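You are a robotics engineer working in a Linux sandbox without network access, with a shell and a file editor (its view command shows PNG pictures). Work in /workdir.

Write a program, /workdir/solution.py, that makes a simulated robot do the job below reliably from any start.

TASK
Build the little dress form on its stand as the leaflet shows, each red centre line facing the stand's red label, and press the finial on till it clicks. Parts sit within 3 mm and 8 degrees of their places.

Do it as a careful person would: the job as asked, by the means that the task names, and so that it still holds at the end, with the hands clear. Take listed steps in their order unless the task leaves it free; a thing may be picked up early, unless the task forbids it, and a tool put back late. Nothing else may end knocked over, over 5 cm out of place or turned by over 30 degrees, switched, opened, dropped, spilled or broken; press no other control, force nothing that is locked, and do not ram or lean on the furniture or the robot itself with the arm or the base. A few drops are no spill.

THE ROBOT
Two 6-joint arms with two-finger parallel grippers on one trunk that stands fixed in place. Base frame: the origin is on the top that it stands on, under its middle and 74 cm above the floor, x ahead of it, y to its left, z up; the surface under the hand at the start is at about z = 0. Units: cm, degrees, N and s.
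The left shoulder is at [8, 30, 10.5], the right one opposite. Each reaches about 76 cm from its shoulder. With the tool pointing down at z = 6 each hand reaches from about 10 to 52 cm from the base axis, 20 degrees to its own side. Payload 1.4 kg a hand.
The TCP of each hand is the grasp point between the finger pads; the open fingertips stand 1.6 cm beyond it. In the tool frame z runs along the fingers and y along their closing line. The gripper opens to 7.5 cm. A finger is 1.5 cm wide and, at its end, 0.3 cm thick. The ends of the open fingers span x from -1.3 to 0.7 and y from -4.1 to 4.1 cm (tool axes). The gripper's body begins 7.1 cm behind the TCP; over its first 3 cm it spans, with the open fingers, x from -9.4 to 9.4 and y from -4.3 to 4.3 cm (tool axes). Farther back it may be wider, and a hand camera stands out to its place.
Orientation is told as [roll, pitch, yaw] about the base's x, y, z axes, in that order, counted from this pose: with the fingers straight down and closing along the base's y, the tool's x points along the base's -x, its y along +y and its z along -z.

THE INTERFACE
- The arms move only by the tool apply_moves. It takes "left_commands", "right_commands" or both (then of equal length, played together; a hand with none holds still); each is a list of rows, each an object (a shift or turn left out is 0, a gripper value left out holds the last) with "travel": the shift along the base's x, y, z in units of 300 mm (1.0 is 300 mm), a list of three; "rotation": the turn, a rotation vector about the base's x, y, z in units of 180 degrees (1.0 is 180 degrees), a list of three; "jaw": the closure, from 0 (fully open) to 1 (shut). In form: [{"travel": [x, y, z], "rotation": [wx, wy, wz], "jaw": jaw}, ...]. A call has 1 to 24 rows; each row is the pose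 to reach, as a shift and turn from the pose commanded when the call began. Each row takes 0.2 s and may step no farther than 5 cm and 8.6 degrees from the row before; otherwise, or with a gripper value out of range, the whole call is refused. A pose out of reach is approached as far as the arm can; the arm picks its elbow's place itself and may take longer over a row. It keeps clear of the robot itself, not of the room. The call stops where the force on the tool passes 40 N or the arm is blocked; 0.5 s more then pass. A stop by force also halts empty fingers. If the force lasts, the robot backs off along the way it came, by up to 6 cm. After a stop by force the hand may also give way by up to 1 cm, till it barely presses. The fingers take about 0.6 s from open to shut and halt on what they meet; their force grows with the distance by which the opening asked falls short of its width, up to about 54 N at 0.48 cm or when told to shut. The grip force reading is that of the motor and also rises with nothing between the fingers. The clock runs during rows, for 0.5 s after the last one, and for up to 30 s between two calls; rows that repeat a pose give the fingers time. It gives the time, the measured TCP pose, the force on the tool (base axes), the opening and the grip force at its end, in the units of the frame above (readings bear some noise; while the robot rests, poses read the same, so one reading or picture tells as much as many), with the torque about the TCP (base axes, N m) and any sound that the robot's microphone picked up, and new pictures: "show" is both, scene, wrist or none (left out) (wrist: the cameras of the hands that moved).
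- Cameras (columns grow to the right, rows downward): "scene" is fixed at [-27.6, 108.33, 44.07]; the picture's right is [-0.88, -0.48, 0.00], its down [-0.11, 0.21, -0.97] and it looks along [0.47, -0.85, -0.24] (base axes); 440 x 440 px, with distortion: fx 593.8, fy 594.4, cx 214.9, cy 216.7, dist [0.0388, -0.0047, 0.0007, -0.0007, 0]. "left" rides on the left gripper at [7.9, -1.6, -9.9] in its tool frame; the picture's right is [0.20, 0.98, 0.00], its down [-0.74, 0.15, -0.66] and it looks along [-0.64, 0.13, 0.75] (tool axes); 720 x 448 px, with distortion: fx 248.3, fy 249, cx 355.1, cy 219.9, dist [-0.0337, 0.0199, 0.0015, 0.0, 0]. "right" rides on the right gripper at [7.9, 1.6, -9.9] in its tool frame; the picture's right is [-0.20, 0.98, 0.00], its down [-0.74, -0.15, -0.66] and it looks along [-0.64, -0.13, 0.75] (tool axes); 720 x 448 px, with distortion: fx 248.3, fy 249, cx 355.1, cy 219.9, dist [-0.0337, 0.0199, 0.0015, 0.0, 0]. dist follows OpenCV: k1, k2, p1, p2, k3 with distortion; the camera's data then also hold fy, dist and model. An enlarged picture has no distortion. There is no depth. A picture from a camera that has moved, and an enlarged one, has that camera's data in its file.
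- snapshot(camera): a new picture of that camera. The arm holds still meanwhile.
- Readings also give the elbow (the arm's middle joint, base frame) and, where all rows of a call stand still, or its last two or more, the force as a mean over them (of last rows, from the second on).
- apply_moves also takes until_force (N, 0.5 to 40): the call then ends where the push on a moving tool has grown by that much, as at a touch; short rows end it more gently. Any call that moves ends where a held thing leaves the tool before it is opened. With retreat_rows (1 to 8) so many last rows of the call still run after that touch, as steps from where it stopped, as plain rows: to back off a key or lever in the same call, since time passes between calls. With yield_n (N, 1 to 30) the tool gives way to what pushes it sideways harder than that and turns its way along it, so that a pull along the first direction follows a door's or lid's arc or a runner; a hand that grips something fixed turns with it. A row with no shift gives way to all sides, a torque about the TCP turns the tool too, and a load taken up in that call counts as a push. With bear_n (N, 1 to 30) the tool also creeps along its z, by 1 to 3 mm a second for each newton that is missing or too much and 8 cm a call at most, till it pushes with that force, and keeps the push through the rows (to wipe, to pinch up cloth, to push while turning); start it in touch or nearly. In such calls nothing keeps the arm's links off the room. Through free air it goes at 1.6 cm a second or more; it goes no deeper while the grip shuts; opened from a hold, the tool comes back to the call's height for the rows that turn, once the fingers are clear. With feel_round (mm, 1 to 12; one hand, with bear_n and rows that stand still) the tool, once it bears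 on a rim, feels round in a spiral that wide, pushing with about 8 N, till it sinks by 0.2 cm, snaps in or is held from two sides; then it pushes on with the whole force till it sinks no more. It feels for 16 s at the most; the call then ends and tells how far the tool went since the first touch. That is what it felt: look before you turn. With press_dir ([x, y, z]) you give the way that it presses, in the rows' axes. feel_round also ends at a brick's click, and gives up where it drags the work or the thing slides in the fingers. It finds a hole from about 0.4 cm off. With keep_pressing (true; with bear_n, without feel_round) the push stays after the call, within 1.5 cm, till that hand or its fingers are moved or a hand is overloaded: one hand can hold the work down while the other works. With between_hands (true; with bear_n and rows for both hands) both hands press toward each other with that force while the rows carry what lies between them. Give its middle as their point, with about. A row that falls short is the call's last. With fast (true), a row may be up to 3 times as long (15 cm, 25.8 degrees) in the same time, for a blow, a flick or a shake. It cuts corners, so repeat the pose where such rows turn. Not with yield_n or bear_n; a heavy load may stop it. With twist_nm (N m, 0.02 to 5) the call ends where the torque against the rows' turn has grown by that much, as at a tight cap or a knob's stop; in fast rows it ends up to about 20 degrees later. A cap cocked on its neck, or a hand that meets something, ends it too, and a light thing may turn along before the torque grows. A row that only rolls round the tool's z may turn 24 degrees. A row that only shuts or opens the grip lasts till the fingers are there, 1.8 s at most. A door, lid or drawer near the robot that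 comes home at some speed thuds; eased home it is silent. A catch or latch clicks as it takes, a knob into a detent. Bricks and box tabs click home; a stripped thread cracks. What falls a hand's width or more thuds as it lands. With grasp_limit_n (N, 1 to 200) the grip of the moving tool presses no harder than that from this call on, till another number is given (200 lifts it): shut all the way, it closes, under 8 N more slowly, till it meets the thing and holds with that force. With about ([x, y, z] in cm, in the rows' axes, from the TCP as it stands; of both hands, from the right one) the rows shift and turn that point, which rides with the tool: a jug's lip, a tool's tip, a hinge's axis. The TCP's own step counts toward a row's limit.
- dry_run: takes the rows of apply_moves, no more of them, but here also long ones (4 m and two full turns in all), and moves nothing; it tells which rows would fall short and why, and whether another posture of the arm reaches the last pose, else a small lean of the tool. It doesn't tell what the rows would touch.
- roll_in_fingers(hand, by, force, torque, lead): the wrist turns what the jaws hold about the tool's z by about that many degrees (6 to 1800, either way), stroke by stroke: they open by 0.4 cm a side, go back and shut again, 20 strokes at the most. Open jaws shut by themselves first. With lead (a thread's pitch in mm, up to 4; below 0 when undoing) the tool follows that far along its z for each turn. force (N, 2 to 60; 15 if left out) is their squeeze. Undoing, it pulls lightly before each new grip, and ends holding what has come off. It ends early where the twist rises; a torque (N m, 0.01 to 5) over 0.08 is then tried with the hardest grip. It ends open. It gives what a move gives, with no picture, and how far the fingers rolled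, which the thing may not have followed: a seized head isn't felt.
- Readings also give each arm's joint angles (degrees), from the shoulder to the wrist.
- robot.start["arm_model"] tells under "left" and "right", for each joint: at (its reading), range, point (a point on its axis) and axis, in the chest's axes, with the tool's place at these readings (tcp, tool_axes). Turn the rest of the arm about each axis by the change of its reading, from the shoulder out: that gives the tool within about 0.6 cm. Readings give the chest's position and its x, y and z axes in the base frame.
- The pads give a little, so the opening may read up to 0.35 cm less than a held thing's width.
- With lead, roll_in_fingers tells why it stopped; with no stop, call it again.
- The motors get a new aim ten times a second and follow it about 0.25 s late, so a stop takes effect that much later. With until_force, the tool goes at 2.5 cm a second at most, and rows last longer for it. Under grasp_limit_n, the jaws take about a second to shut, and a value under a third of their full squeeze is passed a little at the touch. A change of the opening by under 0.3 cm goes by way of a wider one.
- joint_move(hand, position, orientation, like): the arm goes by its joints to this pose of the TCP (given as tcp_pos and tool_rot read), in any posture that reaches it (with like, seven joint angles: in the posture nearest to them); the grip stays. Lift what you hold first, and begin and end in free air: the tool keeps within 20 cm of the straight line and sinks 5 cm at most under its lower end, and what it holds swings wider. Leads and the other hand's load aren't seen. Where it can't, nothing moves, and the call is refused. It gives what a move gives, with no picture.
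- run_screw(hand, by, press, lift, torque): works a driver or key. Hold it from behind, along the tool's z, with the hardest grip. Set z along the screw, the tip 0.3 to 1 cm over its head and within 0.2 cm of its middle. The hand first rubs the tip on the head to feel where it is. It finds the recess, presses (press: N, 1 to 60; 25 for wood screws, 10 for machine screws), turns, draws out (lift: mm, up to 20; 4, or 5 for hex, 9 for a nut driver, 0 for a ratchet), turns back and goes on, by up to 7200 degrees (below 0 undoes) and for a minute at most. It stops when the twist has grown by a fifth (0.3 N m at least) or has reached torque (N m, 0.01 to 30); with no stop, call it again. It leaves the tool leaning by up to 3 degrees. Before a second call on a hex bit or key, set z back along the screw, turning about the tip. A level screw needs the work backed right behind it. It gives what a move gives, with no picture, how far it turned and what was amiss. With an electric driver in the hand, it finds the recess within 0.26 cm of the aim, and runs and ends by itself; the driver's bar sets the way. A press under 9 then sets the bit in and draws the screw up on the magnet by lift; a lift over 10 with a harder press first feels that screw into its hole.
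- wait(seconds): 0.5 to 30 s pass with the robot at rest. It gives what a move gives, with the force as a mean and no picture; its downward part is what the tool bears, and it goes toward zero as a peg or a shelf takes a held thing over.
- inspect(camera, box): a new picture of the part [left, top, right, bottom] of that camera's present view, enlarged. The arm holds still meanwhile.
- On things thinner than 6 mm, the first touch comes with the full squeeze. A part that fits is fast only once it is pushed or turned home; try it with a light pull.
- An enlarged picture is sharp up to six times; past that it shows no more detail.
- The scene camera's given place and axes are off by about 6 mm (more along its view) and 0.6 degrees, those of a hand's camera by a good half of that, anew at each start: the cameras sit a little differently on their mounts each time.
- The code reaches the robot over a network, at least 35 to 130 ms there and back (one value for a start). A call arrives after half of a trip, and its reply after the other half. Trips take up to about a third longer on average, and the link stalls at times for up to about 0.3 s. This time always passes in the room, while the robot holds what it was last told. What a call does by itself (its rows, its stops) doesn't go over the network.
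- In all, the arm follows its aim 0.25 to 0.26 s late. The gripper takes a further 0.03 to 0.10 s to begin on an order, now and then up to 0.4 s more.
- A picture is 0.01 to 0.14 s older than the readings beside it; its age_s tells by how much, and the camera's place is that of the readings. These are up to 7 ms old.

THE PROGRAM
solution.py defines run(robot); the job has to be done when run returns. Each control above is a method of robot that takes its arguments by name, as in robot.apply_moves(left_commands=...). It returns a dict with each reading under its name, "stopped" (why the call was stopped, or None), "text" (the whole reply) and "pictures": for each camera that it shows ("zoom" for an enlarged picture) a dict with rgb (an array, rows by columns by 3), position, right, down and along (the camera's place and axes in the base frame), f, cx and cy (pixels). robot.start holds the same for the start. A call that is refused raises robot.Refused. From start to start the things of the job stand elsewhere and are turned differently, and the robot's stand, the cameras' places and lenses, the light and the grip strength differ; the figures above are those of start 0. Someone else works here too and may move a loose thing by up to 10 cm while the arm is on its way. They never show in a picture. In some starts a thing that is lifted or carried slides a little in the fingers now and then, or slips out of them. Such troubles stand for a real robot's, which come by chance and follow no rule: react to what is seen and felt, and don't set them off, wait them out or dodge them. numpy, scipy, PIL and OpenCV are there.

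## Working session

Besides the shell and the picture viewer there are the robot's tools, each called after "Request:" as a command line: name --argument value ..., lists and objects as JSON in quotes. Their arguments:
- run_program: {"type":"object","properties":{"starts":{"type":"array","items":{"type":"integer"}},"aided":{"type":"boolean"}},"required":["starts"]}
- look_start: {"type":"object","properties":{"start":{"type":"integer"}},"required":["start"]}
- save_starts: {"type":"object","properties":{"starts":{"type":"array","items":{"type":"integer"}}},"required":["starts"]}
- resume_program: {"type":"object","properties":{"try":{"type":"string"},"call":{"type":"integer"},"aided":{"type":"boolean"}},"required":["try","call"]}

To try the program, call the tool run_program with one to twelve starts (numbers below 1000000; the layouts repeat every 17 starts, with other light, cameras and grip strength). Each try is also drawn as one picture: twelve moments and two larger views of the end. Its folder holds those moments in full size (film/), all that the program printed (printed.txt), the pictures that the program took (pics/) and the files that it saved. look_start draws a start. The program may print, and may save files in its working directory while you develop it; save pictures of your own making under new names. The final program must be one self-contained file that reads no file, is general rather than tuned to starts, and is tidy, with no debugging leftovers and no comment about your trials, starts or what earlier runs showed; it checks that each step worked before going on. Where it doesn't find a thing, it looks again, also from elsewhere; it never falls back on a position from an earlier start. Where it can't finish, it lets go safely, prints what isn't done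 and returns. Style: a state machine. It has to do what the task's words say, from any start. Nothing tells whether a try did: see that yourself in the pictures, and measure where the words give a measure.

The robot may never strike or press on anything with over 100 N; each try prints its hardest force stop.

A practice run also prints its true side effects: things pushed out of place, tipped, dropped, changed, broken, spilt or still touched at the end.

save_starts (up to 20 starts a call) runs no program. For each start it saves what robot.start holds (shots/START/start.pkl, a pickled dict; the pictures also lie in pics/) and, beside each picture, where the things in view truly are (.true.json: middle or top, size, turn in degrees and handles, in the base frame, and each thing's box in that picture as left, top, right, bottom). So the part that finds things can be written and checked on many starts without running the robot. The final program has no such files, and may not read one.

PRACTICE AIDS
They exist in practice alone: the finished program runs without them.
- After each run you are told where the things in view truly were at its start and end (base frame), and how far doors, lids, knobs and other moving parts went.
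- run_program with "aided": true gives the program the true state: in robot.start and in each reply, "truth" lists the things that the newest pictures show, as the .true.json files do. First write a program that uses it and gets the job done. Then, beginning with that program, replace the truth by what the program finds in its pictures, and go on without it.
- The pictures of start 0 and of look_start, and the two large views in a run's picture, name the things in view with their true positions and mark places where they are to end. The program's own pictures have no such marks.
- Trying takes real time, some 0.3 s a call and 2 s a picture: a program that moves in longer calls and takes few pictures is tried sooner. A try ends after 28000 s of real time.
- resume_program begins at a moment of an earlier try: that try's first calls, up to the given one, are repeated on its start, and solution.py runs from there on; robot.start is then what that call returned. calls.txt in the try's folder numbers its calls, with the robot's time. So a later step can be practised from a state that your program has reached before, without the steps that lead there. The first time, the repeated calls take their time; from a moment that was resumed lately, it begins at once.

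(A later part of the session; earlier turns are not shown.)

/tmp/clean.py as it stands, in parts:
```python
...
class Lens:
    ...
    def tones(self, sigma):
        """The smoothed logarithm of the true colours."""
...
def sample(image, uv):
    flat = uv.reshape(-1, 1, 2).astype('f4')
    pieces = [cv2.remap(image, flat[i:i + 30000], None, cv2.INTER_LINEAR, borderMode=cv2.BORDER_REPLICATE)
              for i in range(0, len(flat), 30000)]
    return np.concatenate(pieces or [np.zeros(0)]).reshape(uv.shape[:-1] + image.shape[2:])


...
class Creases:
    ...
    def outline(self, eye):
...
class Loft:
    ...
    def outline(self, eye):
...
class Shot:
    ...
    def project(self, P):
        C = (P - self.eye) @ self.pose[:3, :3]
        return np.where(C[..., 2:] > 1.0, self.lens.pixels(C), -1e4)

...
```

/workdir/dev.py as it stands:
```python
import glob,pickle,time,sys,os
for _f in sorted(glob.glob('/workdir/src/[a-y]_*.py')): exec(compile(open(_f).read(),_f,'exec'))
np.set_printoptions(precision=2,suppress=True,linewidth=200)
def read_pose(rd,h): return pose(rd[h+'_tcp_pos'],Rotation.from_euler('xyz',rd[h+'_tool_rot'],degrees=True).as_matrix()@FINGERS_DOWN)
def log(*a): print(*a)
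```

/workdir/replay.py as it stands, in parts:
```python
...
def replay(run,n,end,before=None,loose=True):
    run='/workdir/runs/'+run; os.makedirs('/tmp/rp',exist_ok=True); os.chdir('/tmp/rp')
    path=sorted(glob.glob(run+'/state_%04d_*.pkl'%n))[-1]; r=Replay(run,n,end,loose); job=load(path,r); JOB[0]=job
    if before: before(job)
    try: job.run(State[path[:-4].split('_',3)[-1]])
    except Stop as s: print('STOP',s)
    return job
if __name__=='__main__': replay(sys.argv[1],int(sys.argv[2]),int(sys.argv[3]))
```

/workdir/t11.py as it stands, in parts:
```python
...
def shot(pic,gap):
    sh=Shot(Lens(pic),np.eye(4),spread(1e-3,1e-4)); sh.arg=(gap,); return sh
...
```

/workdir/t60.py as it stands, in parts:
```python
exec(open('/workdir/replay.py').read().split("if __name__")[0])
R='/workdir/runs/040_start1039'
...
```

View /workdir/runs/040_start1039/fit_0342_arm.jpg

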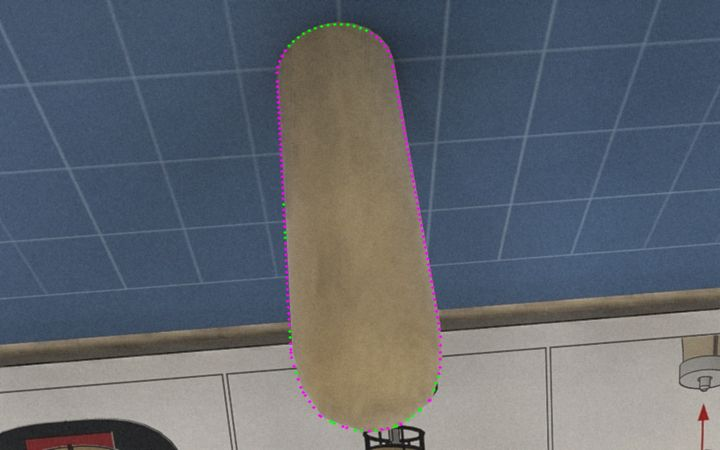

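```bash
cd /workdir && sed -n 15,40p src/g_rig.py; sed -n 140,205p src/g_rig.py; grep -n "tones(\|blue_in\|warm" src/*.py | cut -c1-200
```

```text
def between(A, B, step):
    """Poses along the straight line from A to B."""
    distance, angle = apart(B, A)
    count = int(max(distance / step, angle / (2.4 * step))) + 1
    return [nudged(A, difference(B, A) * i / count) for i in range(count + 1)]


class Arm:
    """One arm with its hand and camera. Poses given to it are true poses, not motor readings."""

    def __init__(self, rig, hand):
        self.rig, self.hand, self.room = rig, hand, rig.room
        picture = rig.robot.start['pictures'][hand]
        self.model = ArmModel(hand, inverse(self.reading) @ stated_pose(picture))
        self.cast = self.colour_cast(Lens(picture))
        self.load = self.anchor = None

    @property
    def other(self):
        return self.rig.arms[OTHER[self.hand]]

    @property
    def reading(self):
        turn = Rotation.from_euler('xyz', self.rig.readings[self.hand + '_tool_rot'], degrees=True)
        return pose(self.rig.readings[self.hand + '_tcp_pos'], turn.as_matrix() @ FINGERS_DOWN)

        links = [arm.posture(arm.tool).balls for arm in (self, self.other)]
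        screens = [self.other.screen(False), Balls(np.concatenate([MAST, links[0][:9], links[1]]))]
        shot = Shot(lens, at, doubt, self.screen(True).moved(inverse(self.model.eye)), screens)
        shot.motors = self.motors
        return shot

    def colour_cast(self, lens):
        """How the camera tints the neutral grey of the fingers."""
        points = Shape(finger_blocks(self.gap, FINGER[1:4], -0.25)).skin
        tones = np.median(sample(lens.tones(2.0), lens.pixels(carry(inverse(self.model.mount), points))), 0)
        return tones - tones.mean()

    def find_fingers(self, lens):
        """Measures where the camera truly sits, from the outline of the fingers."""
        fingers = Thing('fingers', Shape(finger_blocks(self.gap, FINGER[:3])), np.eye(4), spread(0.01, 0.001))
        shot = Shot(lens, self.model.mount, spread(0.35, 0.35))
        fit([fingers], [shot], reaches=(1.2, 0.6, 0.3, 0.15))
        if support(fingers, [shot])[0] > 0.45:
            self.model.eye = shot.pose
            return True
        return False

    def snapshot(self, picture=None):
        """A whole picture, which is also the anchor for enlarged ones."""
        picture = picture or self.rig.note(self.rig.robot.snapshot(camera=self.hand))['pictures'][self.hand]
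        shot = self.shot_of(Lens(picture, self.cast), self.model.camera(self.motors), self.model.doubt(self.motors))
        if self.room.board is not None:
            self.locate(shot)
        self.anchor = copy.copy(shot)
        return shot

    def locate(self, shot):
        """Places the camera of a whole picture; where that shows the grid, it also improves the calibration."""
        at, doubt = self.model.camera(shot.motors), self.model.doubt(shot.motors)
        located = locate_on_board(shot.lens, at, doubt, self.room.board)
        if located:
            self.model.learn(shot.motors, *located)
            gain = doubt @ np.linalg.inv(doubt + located[1])
            at, doubt = nudged(at, gain @ difference(located[0], at)), doubt - gain @ doubt + spread(0.03, 0.01)
        shot.pose, shot.doubt, shot.located = at, doubt, bool(located)

    def camera(self):
        """The camera's present pose and its covariance, carried on from the last picture where that is near."""
        q, anchor = self.motors, self.anchor
        away = np.abs(q - anchor.motors).max()
        if away > 8:
            return self.model.camera(q), self.model.doubt(q)
        return (nudged(self.model.camera(q), difference(anchor.pose, self.model.camera(anchor.motors))),
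                anchor.doubt + spread(min(0.1, 0.3 * away), min(0.045, 0.15 * away)))

    def error_in(self, shot):
        """What takes a pose as this camera's picture has it to the pose as the arm's readings would have it."""
        return self.tool @ self.model.eye @ inverse(shot.pose)

    def zoom(self, points):
        """An enlarged picture that takes in the points."""
        lens = self.anchor.lens
        uv = np.clip(lens.pixels(carry(inverse(self.camera()[0]), points)), 0, lens.size)
        half = lens.size / 2 * np.clip(((uv.max(0) - uv.min(0) + 16) / lens.size).max(), 1 / 6, 0.9)
        centre = np.clip((uv.max(0) + uv.min(0)) / 2, half, lens.size - half)
        corners = [int(v) for v in (*(centre - half), *(centre + half))]
        picture = self.rig.note(self.rig.robot.inspect(camera=self.hand, box=corners))['pictures']['zoom']
        return self.shot_of(Lens(picture, self.cast), *self.camera())


class Rig:
src/b_view.py:41:    def tones(self, sigma):
src/b_view.py:62:def blue_in(lens):
src/b_view.py:64:    tones = lens.tones(1.0)
src/b_view.py:83:    blue = cv2.erode(blue_in(lens), np.ones((7, 7), 'u1'))
src/e_fit.py:87:        before, middle, after = (sample(shot.lens.tones(0.8 * step), line + k * aside) for k in (-1, 0, 1))
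src/e_fit.py:103:        warmth = profile[:, :-4, 0] - profile[:, :-4, 2]
src/e_fit.py:104:        warm = (self.rim & (self.paint <= WOOD))[:, None]
src/e_fit.py:105:        general *= np.where(warm, np.clip((warmth - 0.08) / 0.12, 0, 1), 1)
src/g_rig.py:149:        tones = np.median(sample(lens.tones(2.0), lens.pixels(carry(inverse(self.model.mount), points))), 0)
src/i_scout.py:15:        votes[seen] += np.where(sample(blue_in(shot.lens), shot.project(cells[seen])), 1, -1)
src/j_find.py:46:        r, g, b = np.moveaxis(shot.lens.tones(1.0), -1, 0)
src/j_find.py:53:        blue = cv2.erode(blue_in(shot.lens), np.ones((5, 5), 'u1')) > 0
src/j_find.py:139:            tones = sample(shot.lens.tones(1.0), shot.project(fan[:, seen]))
```

```bash
cd /workdir && cat src/j_find.py
```

```text
# ---------------------------------------------------------------- finding parts

def directions(count):
    z, around = np.linspace(-1, 1, count), 2.39996 * np.arange(count)
    return np.c_[np.sqrt(1 - z * z) * np.cos(around), np.sqrt(1 - z * z) * np.sin(around), z]


SIGHT_LINES = directions(200)

# The share of its outline that pictures must bear out for a part to be worth a look, there, surely there, or plain to see.
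FAINT, PRESENT, SURE, PLAIN = 0.24, 0.4, 0.5, 0.62

# The turns that a coarse search has to tell apart, for a part that stands upright.
SEARCH_TURNS = {
    'stand': range(0, 180, 15), 'holder': range(0, 90, 22), 'hip': range(0, 180, 15), 'bust': range(0, 360, 18),
    'waist': range(0, 180, 18), 'cage': range(0, 180, 15), 'arm': range(0, 360, 45), 'neck': (0, 90), 'finial': (0,),
    'plate': (0,), 'pole': (0, 30, 60),
}


@functools.cache
def sketch(kind, line):
    """Some points of a part's outline as seen along one of the sight lines, and their normals."""
    P, N, _, _ = SHAPES[kind].outline(SHAPES[kind].middle + 30 * SIGHT_LINES[line])
    return np.stack([P, N])[:, np.linspace(0, len(P) - 1, 40).astype(int)].astype('f4')


@functools.cache
def attitudes(kind):
    """The ways, other than upright, in which a part can come to rest."""
    skin, downs = SHAPES[kind].skin - SHAPES[kind].middle, directions(1500)
    height = (skin @ downs.T).max(0)
    found = [-EZ]
    for i in np.argsort(height):
        if height[i] <= height[downs @ downs[i] > 0.97].min() + 0.01 and (found @ downs[i]).max() < 0.75:
            found.append(downs[i])
    return [turn_between(down, -EZ) if down[2] < 0.999 else rx(180) for down in found[1:]]


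class EdgeMap:
    """For each pixel of a picture and each of eight directions, how far it is to an edge that runs so."""

    def __init__(self, shot):
        self.shot = shot
        r, g, b = np.moveaxis(shot.lens.tones(1.0), -1, 0)
        channels = np.dstack([(r + g + b) / 3, r - b, 1.4 * (r - g)])
        gx, gy = (cv2.Sobel(channels, cv2.CV_32F, *order) / 8 for order in ((1, 0), (0, 1)))
        even, odd = (gx * gx - gy * gy).sum(-1), 2 * (gx * gy).sum(-1)
        strength, angle = np.hypot(even, odd) ** 0.5, np.arctan2(odd, even) / 2
        y, x = np.indices(r.shape, 'f4')
        beside = [cv2.remap(strength, x + s * np.cos(angle), y + s * np.sin(angle), cv2.INTER_LINEAR) for s in (-1, 1)]
        blue = cv2.erode(blue_in(shot.lens), np.ones((5, 5), 'u1')) > 0
        edge = (strength >= np.maximum(*beside)) & (strength > max(0.018, 3.5 * np.median(strength))) & ~blue
        self.distance = np.array([cv2.distanceTransform((~edge | (np.cos(2 * angle - k * np.pi / 4) < 0.72)).astype('u1'), cv2.DIST_L2, 3)
                                  for k in range(8)])
        coarse = np.c_[x[::4, ::4].ravel(), y[::4, ::4].ravel()]
        free = shot.sees(carry(shot.pose, 24 * shot.lens.rays(coarse.astype(float))))
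        self.free = cv2.resize(free.reshape(x[::4, ::4].shape).astype('u1'), r.shape[::-1], interpolation=cv2.INTER_NEAREST) > 0

    def look_up(self, C):
        """Rows and columns of points in the camera's frame, and whether the picture shows them."""
        uv = self.shot.lens.pixels(C)
        u, v = np.moveaxis(np.clip(uv + 0.5, 0, self.shot.lens.size - 1).astype(int), -1, 0)
        return v, u, self.free[v, u] & (C[..., 2] > 1)

    def is_bare(self, P):
        """Whether the picture shows the points, and no edge anywhere near them."""
        C = carry(inverse(self.shot.pose), P)
        v, u, shown = self.look_up(C)
        reach = 3.2 * self.shot.lens.f[0] / np.maximum(C[:, 2], 1)
        around = cv2.distanceTransform(self.free.astype('u1'), cv2.DIST_L2, 3)[v, u]
        return shown & (self.distance[:, v, u].min(0) > reach) & (around > reach)

    def match(self, kind, poses, tolerance):
        """For each pose, how much of the outline lies on edges, and how much of it the picture shows."""
        local = (inverse(self.shot.pose) @ poses).astype('f4')
        R, middle = local[:, :3, :3], local[:, :3, :3] @ SHAPES[kind].middle + local[:, :3, 3]
        near = self.shot.lens.shows(self.shot.lens.pixels(middle), -10) & (np.linalg.norm(middle, axis=1) < 58) & (middle[:, 2] > 4)
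        hits, total = np.zeros((2, len(poses)))
        if near.any():
            lines, index = np.unique((-(middle[near, None] @ R[near])[:, 0] @ SIGHT_LINES.T).argmax(1), return_inverse=True)
            turned_sketch = np.array([sketch(kind, line) for line in lines])[index] @ R[near, None].swapaxes(-1, -2)
            C, N = turned_sketch[:, 0] + local[near, None, :3, 3], turned_sketch[:, 1]
            v, u, shown = self.look_up(C)
            way = np.round(np.arctan2(N[..., 1], N[..., 0]) * 8 / np.pi).astype(int) % 8
            miss = self.distance[way, v, u] * C[..., 2] / self.shot.lens.f[0] / tolerance
            hits[near], total[near] = (np.maximum(0, 1 - miss * miss) * shown).mean(1), shown.mean(1)
        return hits, total


def resting(room, kind, turn, places):
    """Poses of a part that is turned so and rests at each of the places, leaning where it is on the board's edge."""
    skin = (SHAPES[kind].skin - SHAPES[kind].middle) @ turn.T
    foot = skin[skin[:, 2] < skin[:, 2].min() + 0.3, :2]
    local = (places - room.board[:3, 3]) @ room.board[:3, :2]
    beyond = np.abs(local) - BOARD_HALF
    outward = (np.sign(local) * (beyond == beyond.max(1, keepdims=True))) @ room.board[:2, :2].T
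    beyond, extent = beyond.max(1), foot @ outward.T
    lean = np.where((beyond > 0) & (beyond < -extent.min(0) - 0.1), BOARD_TOP / np.maximum(beyond + extent.max(0), 1.8), 0)
    R = Rotation.from_rotvec(np.cross(EZ, np.c_[outward, 0 * lean]) * lean[:, None]).as_matrix()
    poses = np.tile(np.eye(4), (len(places), 1, 1))
    poses[:, :3, :3] = R @ turn
    poses[:, :3, 3] = np.c_[places[:, :2], np.where(beyond > 0, lean * extent.max(0), BOARD_TOP)]
    poses[:, :3, 3] -= R @ (turn @ SHAPES[kind].middle + skin[:, 2].min() * EZ)
    return poses


def is_possible(room, thing):
    """Whether a find is neither sunk in the table nor one with a known thing of its kind."""
    return carry(thing.pose, thing.shape.skin)[:, 2].min() > room.floor(thing.middle) - 0.85 and all(
        known.gap(thing.middle[None])[0] > 0.6 for known in room.things if known.kind == thing.kind)


def loose_doubt(room, thing, turn, shift):
    """How far off a loose part may be; where it stands flat, it can neither lean nor float."""
    foot = carry(thing.pose, thing.shape.skin[thing.shape.skin[:, 2] < 0.3])
    inside = room.inside_board(foot)
    if lean_of(thing.pose) < 3 and thing.pose[2, 3] < 1 and (inside.min() > -0.5 * np.ptp(inside) + 0.8 or inside.max() < -0.8):
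        return spread([1.5 if thing.kind == 'pole' else 0.25] * 2 + [turn], [shift, shift, 0.04])
    return spread([max(3, turn / 3)] * 2 + [turn], [shift, shift, 0.25])


# The red marks: points along each, the way it faces, and how many degrees round the part its surroundings reach.
MARKS = {kind: (SHAPES[kind].solids[0].front_line(), -EY, sweep)
         for kind, sweep in (('hip', 20), ('waist', 24), ('bust', 22), ('neck', 36))}
MARKS['stand'] = (along_line([0, -3.8, 1.4], [0, -2.6, 1.4]), EZ, 80)


def red_evidence(thing, shots, others):
    """How strongly the pictures speak for the red mark where the thing's pose has it: over 0 for, under 0 against."""
    line, normal, sweep = MARKS[thing.kind]
    fan = carry(thing.pose, [line @ rz(angle).T for angle in np.linspace(-sweep, sweep, 25)])
    total = 0.0
    for shot in shots:
        facing = unit(shot.eye - fan[12]) @ thing.pose[:3, :3] @ normal
        seen = shot.sees(fan[12], [thing, *others]) & (facing > 0.25)
        if seen.sum() >= 4:
            tones = sample(shot.lens.tones(1.0), shot.project(fan[:, seen]))
            redness = np.median(tones[..., 0] - tones[..., 1], 1)
            contrast = redness[8:17].max() - max(np.median(redness[:7]), np.median(redness[-7:]))
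            pixels = min(2, 0.19 * facing[seen].mean() * shot.lens.f[0] / np.linalg.norm(shot.eye - thing.middle))
            total += seen.mean() * pixels * np.clip(contrast / (0.025 * pixels + 0.015) - 1, -0.7, 1)
    return total


def face_front(thing, shots, others):
    """Turns a part about its axis to where the pictures have its red mark; True if that changed its pose."""
    if thing.kind not in MARKS:
        return False
    poses = [thing.pose @ pose(R=rz(turn)) for turn in (ROUND if thing.kind == 'neck' else (0, 180))]
    evidence = np.array([red_evidence(thing.moved(at), shots, others) for at in poses])
    if evidence.max() - evidence[0] < 0.15 + 0.3 * evidence.max():
        return False
    thing.pose = poses[(ndimage.gaussian_filter1d(evidence, len(poses) / 20, mode='wrap') + evidence / 2).argmax()]
    return True


def best_of(scored, count):
    """The poses with the best scores, no more than three of them along one axis."""
    kept = []
    for score, at in sorted(scored, key=lambda item: -item[0]):
        if score > 0.2 and len(kept) < count and sum((np.abs(at - other)[:3, 2:] < [0.3, 1.2]).all() for other in kept) < 3:
            kept.append(at)
    return kept


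def is_pinned(thing, shots, others):
    """Whether the outline fits worse a little way along the part's axis; if not, it only lies on some straight edges."""
    return support(thing, shots, others)[0] - support(thing.moved(thing.pose @ pose(0.6 * EZ)), shots, others)[0] > 0.07


class Effort(enum.IntEnum):
    """Which poses a search takes in."""
    UPRIGHT = enum.auto()
    ANY_WAY_UP = enum.auto()
    PROPPED = enum.auto()


class Finder:
    """Searches pictures for parts round a place on the table."""

    def __init__(self, room, centre, radius):
        self.room, self.maps = room, []
        cells = room.table_cells(centre, radius, 1.0)
        self.cells = cells[np.argsort(np.linalg.norm(cells - centre, axis=1))]

    def add(self, shot):
        self.maps.append(EdgeMap(shot))
        self.cells = self.cells[~self.maps[-1].is_bare(self.cells + EZ)]

    def score(self, kind, poses, tolerance):
        hits, total = np.sum([edges.match(kind, poses, tolerance) for edges in self.maps], 0)
        return hits / (total + 0.8)

    def proposals(self, kind, turns, count):
        """The poses, well apart, at which the part's outline lies best on the edges."""
        cells = self.cells
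        for thing in self.room.things:
            if (thing.kind, kind) != ('holder', 'pole') and thing.pose[2, 3] < 4:
                cells = cells[thing.gap(cells + 0.6 * EZ) > 0.3]
        if not len(cells):
            return []
        scores = np.array([self.score(kind, resting(self.room, kind, turn, cells), 1.0) for turn in turns])
        steps = np.array(list(itertools.product((-0.5, 0, 0.5), (-0.5, 0, 0.5), [0])))
        found = []
        for _ in range(4 * count):
            i, j = np.unravel_index(scores.argmax(), scores.shape)
            alike = [np.trace(turn.T @ turns[i]) > 2.3 for turn in turns]
            scores[np.ix_(alike, np.linalg.norm(cells - cells[j], axis=1) < 1.9)] = 0
            poses = np.concatenate([resting(self.room, kind, rz(d) @ turns[i], cells[j] + steps) for d in (-7, 0, 7)])
            fine = self.score(kind, poses, 0.5)
            found.append((fine.max(), poses[fine.argmax()]))
        return best_of(found, count)

    def propped(self, kind, count):
        """The best poses at any slant, for a part that may have fallen on the stand's foot or against something."""
        shape, found = SHAPES[kind], []
        cells = self.cells[np.min([thing.gap(self.cells + EZ) for thing in self.room.things], 0) < shape.radius][:500]
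        for down, yaw, height in itertools.product(directions(62), range(0, 360, 20), (0, 1.3)) if len(cells) else ():
            poses = lifted(resting(self.room, kind, rz(yaw) @ turn_between(down, -EZ), cells), height)
            scores = self.score(kind, poses, 1.0)
            found.append((scores.max(), poses[scores.argmax()]))
        return best_of([self.polished(kind, at) for at in best_of(found, 6 * count)], count)

    def polished(self, kind, at):
        """The best pose close to this one, with its score."""
        centre = pose(SHAPES[kind].middle)
        for width in (1, 0.6, 0.4):
            steps = self.room.random.normal(size=(150, 6)) * width * np.repeat([0.14, 0.4], 3)
            poses = np.array([at] + [nudged(at @ centre, step) @ inverse(centre) for step in steps])
            scores = self.score(kind, poses, 0.5)
            at = poses[scores.argmax()]
        return scores.max(), at

    def views(self, thing):
        """The pictures that show the thing best."""
        points = carry(thing.pose, thing.shape.skin[::10])
        worth = [edges.shot.sees(points, self.room.things).mean() / np.linalg.norm(edges.shot.eye - thing.middle) for edges in self.maps]
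        return [self.maps[i].shot for i in np.argsort(worth)[::-1][:6] if worth[i] > 0.006]

    def verified(self, thing):
        """Fits the part, and tells how far the pictures bear it out."""
        shots = self.views(thing)
        for reaches in ((0.7, 0.4), (0.25, 0.15)):
            thing.doubt = loose_doubt(self.room, thing, 12, 0.6)
            fit([thing], shots, self.room.things, reaches, cameras=False)
        values = [trace.support() for trace in trace_all([thing], shots, self.room.things, 0.1)]
        return sum(value.mean() for value in values) / (len(values) + 0.5) if len(values) > 1 else 0.0

    def starts(self, kind, effort):
        if effort is Effort.PROPPED:
            return self.propped(kind, 12)
        starts = self.proposals(kind, [rz(yaw) for yaw in SEARCH_TURNS[kind]], 3)
        starts += [thing.pose for thing in self.room.things if (thing.kind, kind) == ('holder', 'pole')]
        if effort is Effort.ANY_WAY_UP and kind not in ('stand', 'holder', 'plate'):
            starts += self.proposals(kind, [rz(yaw) @ turn for turn in attitudes(kind) for yaw in range(0, 360, 20)], 6)
        return starts

    def find(self, kind, effort):
        """Yields what could be a part of that kind and isn't known yet, with its support: the likeliest first, none twice."""
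        things = [Thing(kind, SHAPES[kind], at) for at in self.starts(kind, effort)]
        finds = [(thing, self.verified(thing)) for thing in things]
        log('      find', kind, effort.name, np.round([share for _, share in finds], 2))
        offered = []
        for thing, share in sorted(finds, key=lambda find: 0.12 * is_lying(find[0].pose) - find[1]):
            if share > FAINT and is_possible(self.room, thing) and all(np.linalg.norm(thing.middle - place) > 2 for place in offered):
                offered.append(thing.middle)
                if face_front(thing, [edges.shot for edges in self.maps], self.room.things):
                    self.verified(thing)
                yield thing, share
```

```bash
cd /workdir && nproc; free -g | head -2; ls -d runs/03[1-9]* runs/04* | tr '\n' ' '; cat > t61.py <<'E'
exec(open('/workdir/replay.py').read().split("if __name__")[0])
PICS=False
got=[]
_log=log
def log(tag,*a):
    if tag.strip()=='refit': got.append(a)
    _log(tag,*a)
replay('040_start1039',336,342)
kind,s,trial,shots,others=got[0]; shot=shots[0]; th=trial[0]
P,N,paint,rim=shot.outline(th,others)
uv=shot.project(P); ac=(shot.project(P+0.01*N)-uv)/0.01; sc=np.linalg.norm(ac,axis=1); ac/=sc[:,None]
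print('px/cm',np.median(sc),len(P))
ks=np.array([-30,-20,-14,-10,-8,-6,-5,-4,-3,-2,-1,0,1,2,3,4,6,10])
t=sample(shot.lens.tones(0.8),uv[:,None]+ks[:,None]*ac[:,None]); w=t[...,0]-t[...,2]
print(ks)
for i in range(0,len(P),20): print(uv[i].round(),np.round(w[i:i+10].mean(0),2))
t=shot.lens.tones(3.0); print('paper',t[400,100,0]-t[400,100,2],'board',t[100,100,0]-t[100,100,2])
E
OMP_NUM_THREADS=1 python t61.py
```

```text
2
               total        used        free      shared  buff/cache   available
Mem:               3           0           3           0           0           3
runs/031_start1003 runs/031_start1004 runs/031_start1005 runs/031_start1006 runs/031_start1007 runs/031_start1008 runs/031_start1009 runs/031_start1010 runs/032_start306 runs/033_start306 runs/034_start1011 runs/034_start1012 runs/034_start1013 runs/034_start1014 runs/034_start1015 runs/034_start1016 runs/034_start1017 runs/034_start1018 runs/035_start306 runs/036_start1019 runs/036_start1020 runs/036_start1021 runs/036_start1022 runs/036_start1023 runs/036_start1024 runs/036_start1025 runs/036_start1026 runs/037_start1024 runs/038_start1027 runs/038_start1028 runs/038_start1029 runs/038_start1030 runs/038_start1031 runs/038_start1032 runs/038_start1033 runs/038_start1034 runs/039_start1035 runs/039_start1036 runs/039_start1037 runs/039_start1038 runs/039_start1039 runs/039_start1040 runs/039_start1041 runs/039_start1042 runs/040_start1039 == CHOOSE bust call 336 clock 488.1 real 0 cpu 0
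   plan first arm 4 right grip yaw 180 tilt 35 w 2.7 FINAL [31.67  2.13 17.73] yaw -92.2 lean 0.2
== FETCH first arm call 336 clock 488.1 real 1 cpu 1
      round first arm 0.99
      round second arm 0.77
      refit 0.27 #342 arm [47.17  2.26  0.62] yaw -169.8 lean 0.4 TRUE d[ 0.08 -0.03  0.03] yaw -167 tilt 0 (own yaw -169)
      pinned False
== SEARCH first arm call 342 clock 503.4 real 4 cpu 4
STOP end
px/cm 54.7076208086346 164
[-30 -20 -14 -10  -8  -6  -5  -4  -3  -2  -1   0   1   2   3   4   6  10]
[291. 352.] [ 0.25  0.24  0.23  0.21  0.19  0.17  0.15  0.13  0.1   0.05  0.01 -0.03 -0.05 -0.06 -0.06 -0.07 -0.08 -0.08]
[393.  71.] [ 0.16  0.15  0.12  0.11  0.1   0.09  0.08  0.07  0.06  0.02 -0.04 -0.12 -0.22 -0.31 -0.39 -0.43 -0.45 -0.47]
[403. 122.] [ 0.18  0.16  0.14  0.12  0.11  0.1   0.09  0.07  0.05  0.01 -0.06 -0.17 -0.28 -0.37 -0.43 -0.47 -0.49 -0.49]
[412. 176.] [ 0.2   0.18  0.15  0.14  0.12  0.11  0.1   0.09  0.06  0.   -0.08 -0.2  -0.3  -0.4  -0.47 -0.51 -0.52 -0.52]
[422. 230.] [ 0.21  0.19  0.17  0.16  0.14  0.12  0.11  0.09  0.06  0.   -0.09 -0.21 -0.31 -0.4  -0.47 -0.49 -0.51 -0.51]
[432. 287.] [ 0.24  0.22  0.2   0.18  0.16  0.14  0.13  0.11  0.09  0.05  0.   -0.06 -0.13 -0.2  -0.26 -0.29 -0.29 -0.31]
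[440. 352.] [ 0.26  0.25  0.24  0.21  0.2   0.18  0.16  0.14  0.11  0.07  0.03 -0.01 -0.04 -0.06 -0.07 -0.07 -0.08 -0.08]
[315.  28.] [ 0.16  0.16  0.15  0.15  0.15  0.14  0.14  0.14  0.13  0.1   0.03 -0.08 -0.21 -0.33 -0.41 -0.44 -0.46 -0.46]
[347.  24.] [ 0.16  0.15  0.16  0.16  0.16  0.16  0.17  0.16  0.16  0.15  0.13  0.08 -0.01 -0.15 -0.3  -0.4  -0.46 -0.48]
paper -0.07278681 board -0.53334045
```

```bash
cd /workdir && cat src/h_plan.py
```

```text
# ---------------------------------------------------------------- the leaflet's steps

SQUARE, ROUND = range(0, 360, 90), range(0, 360, 15)


class Joint:
    """How a part sits on another: its seat there, the height over the seat at which it enters, and its mouth."""

    def __init__(self, base, seat, entry, mouth=(0, 0, 0), turns=(0,), hover=None):
        self.base, self.seat, self.entry = base, seat, entry
        self.mouth, self.turns, self.hover = np.array(mouth, float), turns, hover or entry + 1.8

    def seats(self, base):
        return [base @ self.seat @ pose(R=rz(turn)) for turn in self.turns]

    def nearest_turn(self, base, at):
        turn = yaw_of(inverse(base @ self.seat) @ at)
        return turn if self.turns is ROUND else min(self.turns, key=lambda option: abs(wrap(option - turn)))

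    def nearest_seat(self, base, at):
        return base @ self.seat @ pose(R=rz(self.nearest_turn(base, at)))

    def facing_front(self, base, at):
        """The same pose of a symmetric part, told with its front towards the front of the form."""
        return at @ pose(R=rz(-self.nearest_turn(base, at)))

    def offset(self, base, at):
        """How far the mouth is off sideways and over its seat, and by what angle the part is off."""
        seat = self.nearest_seat(base, at)
        miss = carry(inverse(seat) @ at, self.mouth) - self.mouth
        return np.hypot(*miss[:2]), miss[2], apart(at, seat)[1]


STEPS = {
    'pole': Joint('stand', pose([0, 0, 1.39]), 2.56, turns=SQUARE),
    'cage': Joint('pole', pose([0, 0, 4.6]), 2.76, (0, 0, 2.26), (0, 180), hover=6.82),
    'hip': Joint('pole', pose([0, 0, 7.58]), 2.03, hover=5.3),
    'waist': Joint('hip', pose([0, 0, 5.63]), 1.18),
    'bust': Joint('waist', pose([0, 0, 3.22]), 1.18, hover=5.3),
    'first arm': Joint('bust', pose([6.37, 0, -0.63]), 1.17, (-1.7, 0, 4.63)),
    'second arm': Joint('bust', pose([-6.37, 0, -0.63], rz(180)), 1.17, (-1.7, 0, 4.63)),
    'neck': Joint('bust', pose([0, 0, 7.25]), 1.18),
    'plate': Joint('neck', pose([0, 0, 2.41]), 1.47, turns=ROUND),
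    'finial': Joint('neck', pose([0, 0, 3.21]), 0.67, turns=ROUND),
}


def kind_of(name):
    return name.split()[-1]


# ---------------------------------------------------------------- choosing grips and viewpoints

# Where the fingers may take a part: from which height up to which, and the headings in the part's frame.
HOLDS = {
    'pole': (7.2, 9.5, SQUARE), 'cage': (1.5, 2.95, (0, 180)), 'hip': (0.7, 3.6, (0, 180)), 'waist': (3.35, 4.39, SQUARE),
    'bust': (1.1, 3.7, (0, 180)), 'arm': (3.2, 5.4, (0, 155, 167, 180, 193, 205)), 'neck': (0.9, 2.4, ROUND),
    'plate': (0.1, 0.8, ROUND), 'finial': (1.2, 2.6, ROUND),
}
AWKWARD_HOLDS = HOLDS | {
    'cage': (1.5, 2.95, [end + turn for end in (0, 180) for turn in range(-36, 37, 12)]),
    'hip': (5.74, 6.78, SQUARE), 'bust': (7.38, 8.4, SQUARE), 'arm': (3.2, 5.4, ROUND),
}
PAD = np.array([(x, 0, z) for z in np.arange(1.6, -3, -0.1) for x in np.arange(FINGER_FRONT, -0.56 - 0.9 * (1.6 - z), -0.115)])
FORM_ZONE = 14.5

# Where they may take a part that lies, to move it or stand it up: points between the pads, closing lines, the width at most.
ACROSS, ALONG = [rz(turn) @ EY for turn in ROUND], [EZ, -EZ]
LYING_HOLDS = {
    'pole': [(np.outer((1.5, 4.6, 8.4), EZ), [EX, -EX, EY, -EY], 1.0)],
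    'arm': [(np.outer((1.4, 3.4, 5.2), EZ), ACROSS, 3.2)],
    'neck': [([(0, 0, 1.6)], ACROSS, 3.4), (np.array(ACROSS[::3]) + 1.2 * EZ, ALONG, 2.5)],
    'finial': [([(0, 0, 2.05)], ACROSS, 2.4)],
    'hip': [([(0, 0, 6.4)], [EX, -EX], 2.4), ([(0, 1.45, 3), (0, -1.45, 3), (2.4, 0, 3), (-2.4, 0, 3)], ALONG, 5.7)],
    'waist': [([(0, 0, 4.0)], [EX, -EX], 2.4), ([(0, 1.45, 2), (0, -1.45, 2), (2.4, 0, 2), (-2.4, 0, 2)], ALONG, 3.3)],
    'bust': [([(0, 0, 8.0)], [EX, -EX], 1.4), ([(5.1, 0, 4.6), (-5.1, 0, 4.6)], ALONG, 1.2)],
    'cage': [([(0, 0, 2.6)], [EX, -EX, EY, -EY], 5.5), ([(0, 2, 1.5), (0, -2, 1.5)], ALONG, 3.0)],
}

# How far a part may lean when it is let go, and still rock back onto its foot.
SAFE_LEAN = {'neck': 24, 'finial': 14, 'hip': 20, 'waist': 24, 'bust': 12, 'cage': 24}


def width_in(shape, grip):
    """The width of what lies between the pads, and its middle along the closing line."""
    x, y, z = carry(inverse(grip), shape.skin).T
    across = y[(x < FINGER_FRONT + 0.1) & (z < 1.6) & (x > -0.65 - 0.9 * (1.6 - z))]
    return (np.ptp(across), (across.max() + across.min()) / 2) if len(across) else (0.0, 0.0)


@functools.cache
def grips(kind, awkward):
    """Tool poses in the part's frame that hold it, with the part's width there and what speaks against each."""
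    low, high, headings = (AWKWARD_HOLDS if awkward else HOLDS)[kind]
    reach = 0.45 if kind == 'arm' or awkward and kind == 'pole' else 0.7 if awkward and kind != 'cage' else np.inf
    found = []
    for heading in headings:
        for tilt in range(-45, 91, 5) if awkward else range(-10, 61, 5):
            touch = PAD @ aim(0, tilt).T
            lowest = touch[:, 2].min()
            ahead = touch[touch[:, 2] < lowest + high - low, 0]
            at = pose(rz(heading) @ [-max(ahead.mean(), ahead.max() - reach), 0, low - lowest], aim(heading, tilt))
            askew = (kind in ('arm', 'cage')) * min(3, (wrap(2 * heading) / (70 if awkward and kind == 'arm' else 30)) ** 2)
            for T in [at] + [at @ pose(R=rz(180))] * (tilt > 60):
                width, middle = width_in(SHAPES[kind], T)
                if width < min(FULL_GAP - 0.7, width_in(SHAPES[kind], at)[0] + 0.3):
                    found.append((T @ pose(middle * EY), width, abs(tilt - 10) / 40 + askew))
    return found


def lying_grips(part):
    """Grips from above for a part as it lies, told like the others."""
    back, floor, found = inverse(part.pose), carry(part.pose, part.shape.skin)[:, 2].min(), []
    for points, lines, most_width in LYING_HOLDS.get(part.kind, ()):
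        for point, line in itertools.product(carry(part.pose, points), lines @ part.pose[:3, :3].T):
            for tilt in range(-40, 49, 8) if abs(line[2]) < 0.46 else ():
                R = rz(np.degrees(np.arctan2(-line[0], line[1]))) @ rx(np.degrees(np.arcsin(line[2]))) @ aim(0, tilt)
                T = pose(point - 1.15 * R[:, 2], R)
                too_low = floor + 0.15 - carry(T, PAD)[:, 2].min() + abs(line[2]) * (most_width / 2 + 1.4)
                grip = back @ lifted(T, max(0, too_low))
                width, middle = width_in(part.shape, grip)
                if too_low < 0.3 and 0.8 < width < most_width and comes_in(part.shape, grip @ pose(middle * EY), width):
                    found.append((grip @ pose(middle * EY), width, abs(tilt) / 40 + 2 * abs(line[2]) + 3 * max(0, too_low)))
    return found


def opening_for(width):
    return min(FULL_GAP, width + (2.2 if width < 4 else 1.3))


def is_lying(at):
    return lean_of(at) > 25


def backed_off(T, distance, at):
    """The hand some way from a grip on a part at that pose: straight up, or along the fingers where the part lies and may overhang."""
    return T @ pose(-distance * EZ) if is_lying(at) else lifted(T, distance)


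def comes_in(shape, grip, width):
    """Whether the open hand gets to a grip along its fingers without touching the part."""
    hand, skin = gripper_shape('left', round(opening_for(width), 1), 0.0, False), carry(inverse(grip), shape.skin)
    return all(hand.gap(skin + distance * EZ).min() > 0.04 for distance in (0, 1, 2.5))


def rise_over(kind, at):
    """How far the hand goes up over a part that rests at that pose."""
    skin = SHAPES[kind].skin
    return max(3.5, np.ptp(skin @ at[2, :3]) + 1.2 if is_lying(at) else min(6, skin[:, 2].max() - HOLDS[kind][0] + 1.7))


def strain(arm, poses):
    """A rough cost of working at each of the poses; infinite where they are out of reach."""
    q = joints_for(arm.hand, poses) - arm.model.errors[:6]
    spare = joint_room(q)
    cost = np.maximum(0, 12 - spare) / 6 + np.maximum(0, 50 - q[..., 2]) / 20 + np.abs(q[..., 4] - 90) / 90
    return np.where(spare > 2, cost, np.inf)


def crowding(arm, poses, tower):
    """A rough cost of working close to the mast or to the half-built form, or of reaching past them."""
    foot = TURRET[:2] * [1, SIDE[arm.hand]]
    tip, camera, knuckle = ((poses @ point)[..., :2] for point in ([0, 0, 0, 1], [9, 0, -11, 1], [-HAND_OFFSET, 0, -HAND, 1]))
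    points = np.stack([tip, camera] + [foot + (knuckle - foot) * t for t in (0.55, 0.7, 0.85, 1, 1.1)])
    to_mast, to_tower = (np.linalg.norm(points - place, axis=-1).min(0) for place in (0, tower[:2]))
    return np.maximum(0, 12 - to_mast) / 3 + np.maximum(0, 15 - to_tower) * np.clip((tower[2] - 7) / 30, 0, 0.5)


def is_grounded(poses):
    """Whether fingertips or camera would be under the table, or the fingers would close up and down."""
    corners = np.array([[0, 0, 1.6, 1], [10, 0, -8.5, 1], [-9.8, 0, -6.2, 1]])
    return ((poses[..., 2, :] @ corners.T).min(-1) < 0) | (np.abs(poses[..., 2, 1]) > 0.46)


class Leg:
    """One pick and place."""

    def __init__(self, arm, grip, width, goal, final):
        self.arm, self.grip, self.width, self.goal, self.final = arm, grip, width, goal, final


class Planner:
    def __init__(self, rig):
        self.rig, self.room = rig, rig.room
        self.parked = {hand: Posture(hand, joints_for(hand, parked(hand)), FULL_GAP) for hand in HANDS}
        self.shunned = []

    def is_clear(self, arm, T, gap, margin=WORK_MARGIN, other=None, **details):
        """Whether the arm reaches a pose with room to spare; the other arm is taken as parked unless it is given."""
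        other = other or self.parked[OTHER[arm.hand]]
        return arm.can_reach(T) and self.room.clearance(arm.hand, joints_for(arm.hand, T), gap, other=other, **details) > margin

    def can_handle(self, arm, part, at, grip, width, rise):
        """Whether the hand, open or shut on the part, can come and go with the part at that pose."""
        T = at @ grip
        way = [lifted(T, h) for h in (0, rise / 2, rise)] + [backed_off(T, h, at) for h in (rise / 2, rise) if is_lying(at)]
        return (all(self.is_clear(arm, step, opening_for(width), ignore=[part]) for step in way)
                and all(self.is_clear(arm, lifted(T, h), width, 0.1 + 0.1 * h, ignore=[part]) for h in (0, 0.9, 1.8)))

    def shun(self, arm, T):
        """Has later plans avoid working at that pose."""
        self.shunned.append((arm, T))

    def next_leg(self, part, joint, seats, detour, keep_off):
        """The best way to a seat, or at the extra cost of a detour, to a place on the board that leads there."""
        spots, tower = self.free_spots(part, keep_off), seats[0][:3, 3]
        turns = [rz(yaw) for yaw in range(0, 360, 20)]
        stops = [pose(spot, turn) for spot in spots for turn in (turns[:1] if part.kind == 'plate' else turns)]
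        for choices in self.choices(part):
            leg = self.first_leg(part, choices, seats, joint.hover, stops, detour, tower)
            if leg:
                return leg
        if not (is_lying(part.pose) or self.rig.holder):
            return None

        def spread_out(attitude):
            return [at for turn in turns for at in resting(self.room, part.kind, turn @ attitude, spots)]

        attitude, choices = part.pose[:3, :3], choices + lying_grips(part) * (not self.rig.holder)
        righting = spin_vector(turn_between(attitude[:, 2], EZ))
        leaning = spin(righting - unit(righting) * np.radians(SAFE_LEAN.get(part.kind, 0))) @ attitude
        rests = spread_out(attitude)
        leg = self.first_leg(part, choices, stops + spread_out(leaning) * (part.kind in SAFE_LEAN), None, rests, max(0, detour), tower)
        return leg or self.rig.holder and self.first_leg(part, choices, rests, None, [], 0, tower)

    def choices(self, part):
        """The lists of grips to try one after the other: the usual ones, then also the awkward ones; or the present hold."""
        usual, holder = grips(part.kind, False), self.rig.holder
        if holder:
            return [usual + [(inverse(holder.load.pose), holder.gap, 0)]]
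        widened = usual + [(grip, width, dislike) for grip, width, dislike in grips(part.kind, True)
                           if not is_grounded(part.pose @ grip) and comes_in(part.shape, grip, width)]
        return [widened] if is_lying(part.pose) else [usual, widened]

    def first_leg(self, part, choices, goals, hover, stops, detour, tower):
        """The first leg of the cheapest way to one of the goals, straight or by a stop. Goals with a hover are seats."""
        (poses, widths, dislike), holder = map(np.array, zip(*choices)), self.rig.holder
        arms, places, first_stop = list(self.rig.arms.values()), np.array([part.pose, *goals, *stops]), 1 + len(goals)
        are_seats = [hover is not None and 0 < i < first_stop for i in range(len(places))]
        rises = [hover if is_seat else rise_over(part.kind, at) for is_seat, at in zip(are_seats, places)]
        costs = np.zeros((len(places), 2, len(poses)), 'f4')
        for (i, at), (a, arm) in itertools.product(enumerate(places), enumerate(arms)):
            work = at @ poses
            effort = np.where(is_grounded(work), np.inf, np.maximum(strain(arm, work), strain(arm, lifted(work, rises[i]))))
            costs[i, a] = 2 * effort + dislike if are_seats[i] else effort + crowding(arm, work, tower) + dislike / 2
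            costs[i, a] += lean_of(at) / 10 * (0 < i < first_stop)
            for T in (T for shunner, T in self.shunned if shunner is arm):
                costs[i, a] += 5 * ((np.abs(work - T)[:, :3] / [0.25, 0.25, 0.25, 2.5]).max((1, 2)) < 1)
        if holder:
            costs[0] = np.inf
            costs[0, arms.index(holder), -1] = 0

        @functools.cache
        def works(i, a, g):
            return i == 0 and holder or self.can_handle(arms[a], part, places[i], poses[g], widths[g], rises[i])

        def best(table):
            return np.unravel_index(table.argmin(), table.shape)

        for _ in range(1500):
            placing, resting_costs = costs[1:first_stop].min(0), costs[first_stop:]
            staged = np.r_[(resting_costs + costs[0]).min((1, 2)) + (resting_costs + placing).min((1, 2)), np.inf]
            direct = (costs[0] + placing).min() if detour > -np.inf else np.inf
            if min(direct, staged.min()) == np.inf:
                break
            stop = 0 if direct < np.inf and direct - detour <= staged.min() else first_stop + staged.argmin()
            last = best(costs[stop] + placing)
            visits = [(1 + costs[(slice(1, first_stop), *last)].argmin(), *last), (stop, *last)]
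            if stop:
                visits += [(i, *best(costs[0] + costs[stop])) for i in (stop, 0)]
            blocked = next((visit for visit in visits[::-1] if not works(*visit)), None)
            if blocked is None:
                goal, a, g = visits[-2]
                return Leg(arms[a], poses[g], widths[g], places[goal], are_seats[goal])
            costs[blocked] = np.inf
        return None

    def free_spots(self, part, keep_off):
        """Places on the board with room round them, well away from the given ones."""
        spots = carry(self.room.board, [(x, y, BOARD_TOP) for x in np.arange(-14, 13, 5.0) for y in np.arange(-30, 31, 5.0)])
        spots = spots[cdist(spots[:, :2], np.array(keep_off)[:, :2]).min(1) > FORM_ZONE + 1]
        reach = part.shape.radius if is_lying(part.pose) else np.linalg.norm(part.shape.skin[:, :2], axis=1).max()
        points = np.concatenate([carry(thing.pose, thing.shape.skin[::4]) for thing in self.room.things if thing is not part])
        room = np.minimum(cdist(spots[:, :2], points[:, :2]).min(1), self.room.inside_board(spots) + 3) - reach
        return spots[room >= np.clip(np.sort(room)[-15], 1.5, 4.5)]

    @staticmethod
    def views_of(arm, target, distances, tilts=(5, 20, 35, 50, 65), angles=(28, 12)):
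        """Tool poses from which the camera has the target in the free part of its picture."""
        turns = np.array([aim(heading, tilt) for heading in range(-180, 180, 15) for tilt in tilts])
        poses = []
        for distance, angle in itertools.product(distances, np.radians(angles)):
            seen = carry(arm.model.eye, distance * np.array([0, -np.sin(angle), np.cos(angle)]))
            T = np.tile(np.eye(4), (len(turns), 1, 1))
            T[:, :3, :3], T[:, :3, 3] = turns, target - turns @ seen
            poses.append(T)
        return np.concatenate(poses)

    def viewpoints(self, arm, points, works, subjects):
        """Poses from which the arm sees the points well, across the view of the other, which works at the given poses."""
        target, holder = points.mean(0), arm.other
        poses = self.views_of(arm, target, (19, 22, 26, 31, 38))
        rays = (poses @ arm.model.eye)[:, :3, 3] - target
        cost = strain(arm, poses) / 2 + np.linalg.norm(rays, axis=1) / 10
        cost += np.abs(np.degrees(np.arcsin(unit(rays)[:, 2])) - 15) / 25
        cost += np.maximum(0, np.nan_to_num(joints_for(arm.hand, poses)[:, 0]) - 55) / 20
        cost += 4 * (unit(rays[:, :2]) @ unit((carry(works[0], holder.model.eye[:3, 3]) - target)[:2])) ** 2
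        screens = [thing for thing in self.room.things if thing not in subjects] + [holder.screen(False).moved(works[0])]
        others, found = [holder.posture(T) for T in works], []
        for i in np.argsort(cost)[:600]:
            if np.isinf(cost[i]) or sum(total < cost[i] for total, _ in found) >= 6:
                break
            if all(self.is_clear(arm, poses[i], arm.gap, margin, other, above=OVER_PARTS - 1)
                   for other, margin in zip(others, (TRAVEL_MARGIN + 0.4, 1.0, 1.0))):
                shot = Shot(arm.anchor.lens, poses[i] @ arm.model.eye, None, screens=[arm.screen(True).moved(poses[i])])
                found.append((cost[i] + 8 * (1 - shot.sees(points, screens).mean()), i))
        return [poses[i] for _, i in sorted(found)[:6]]
```

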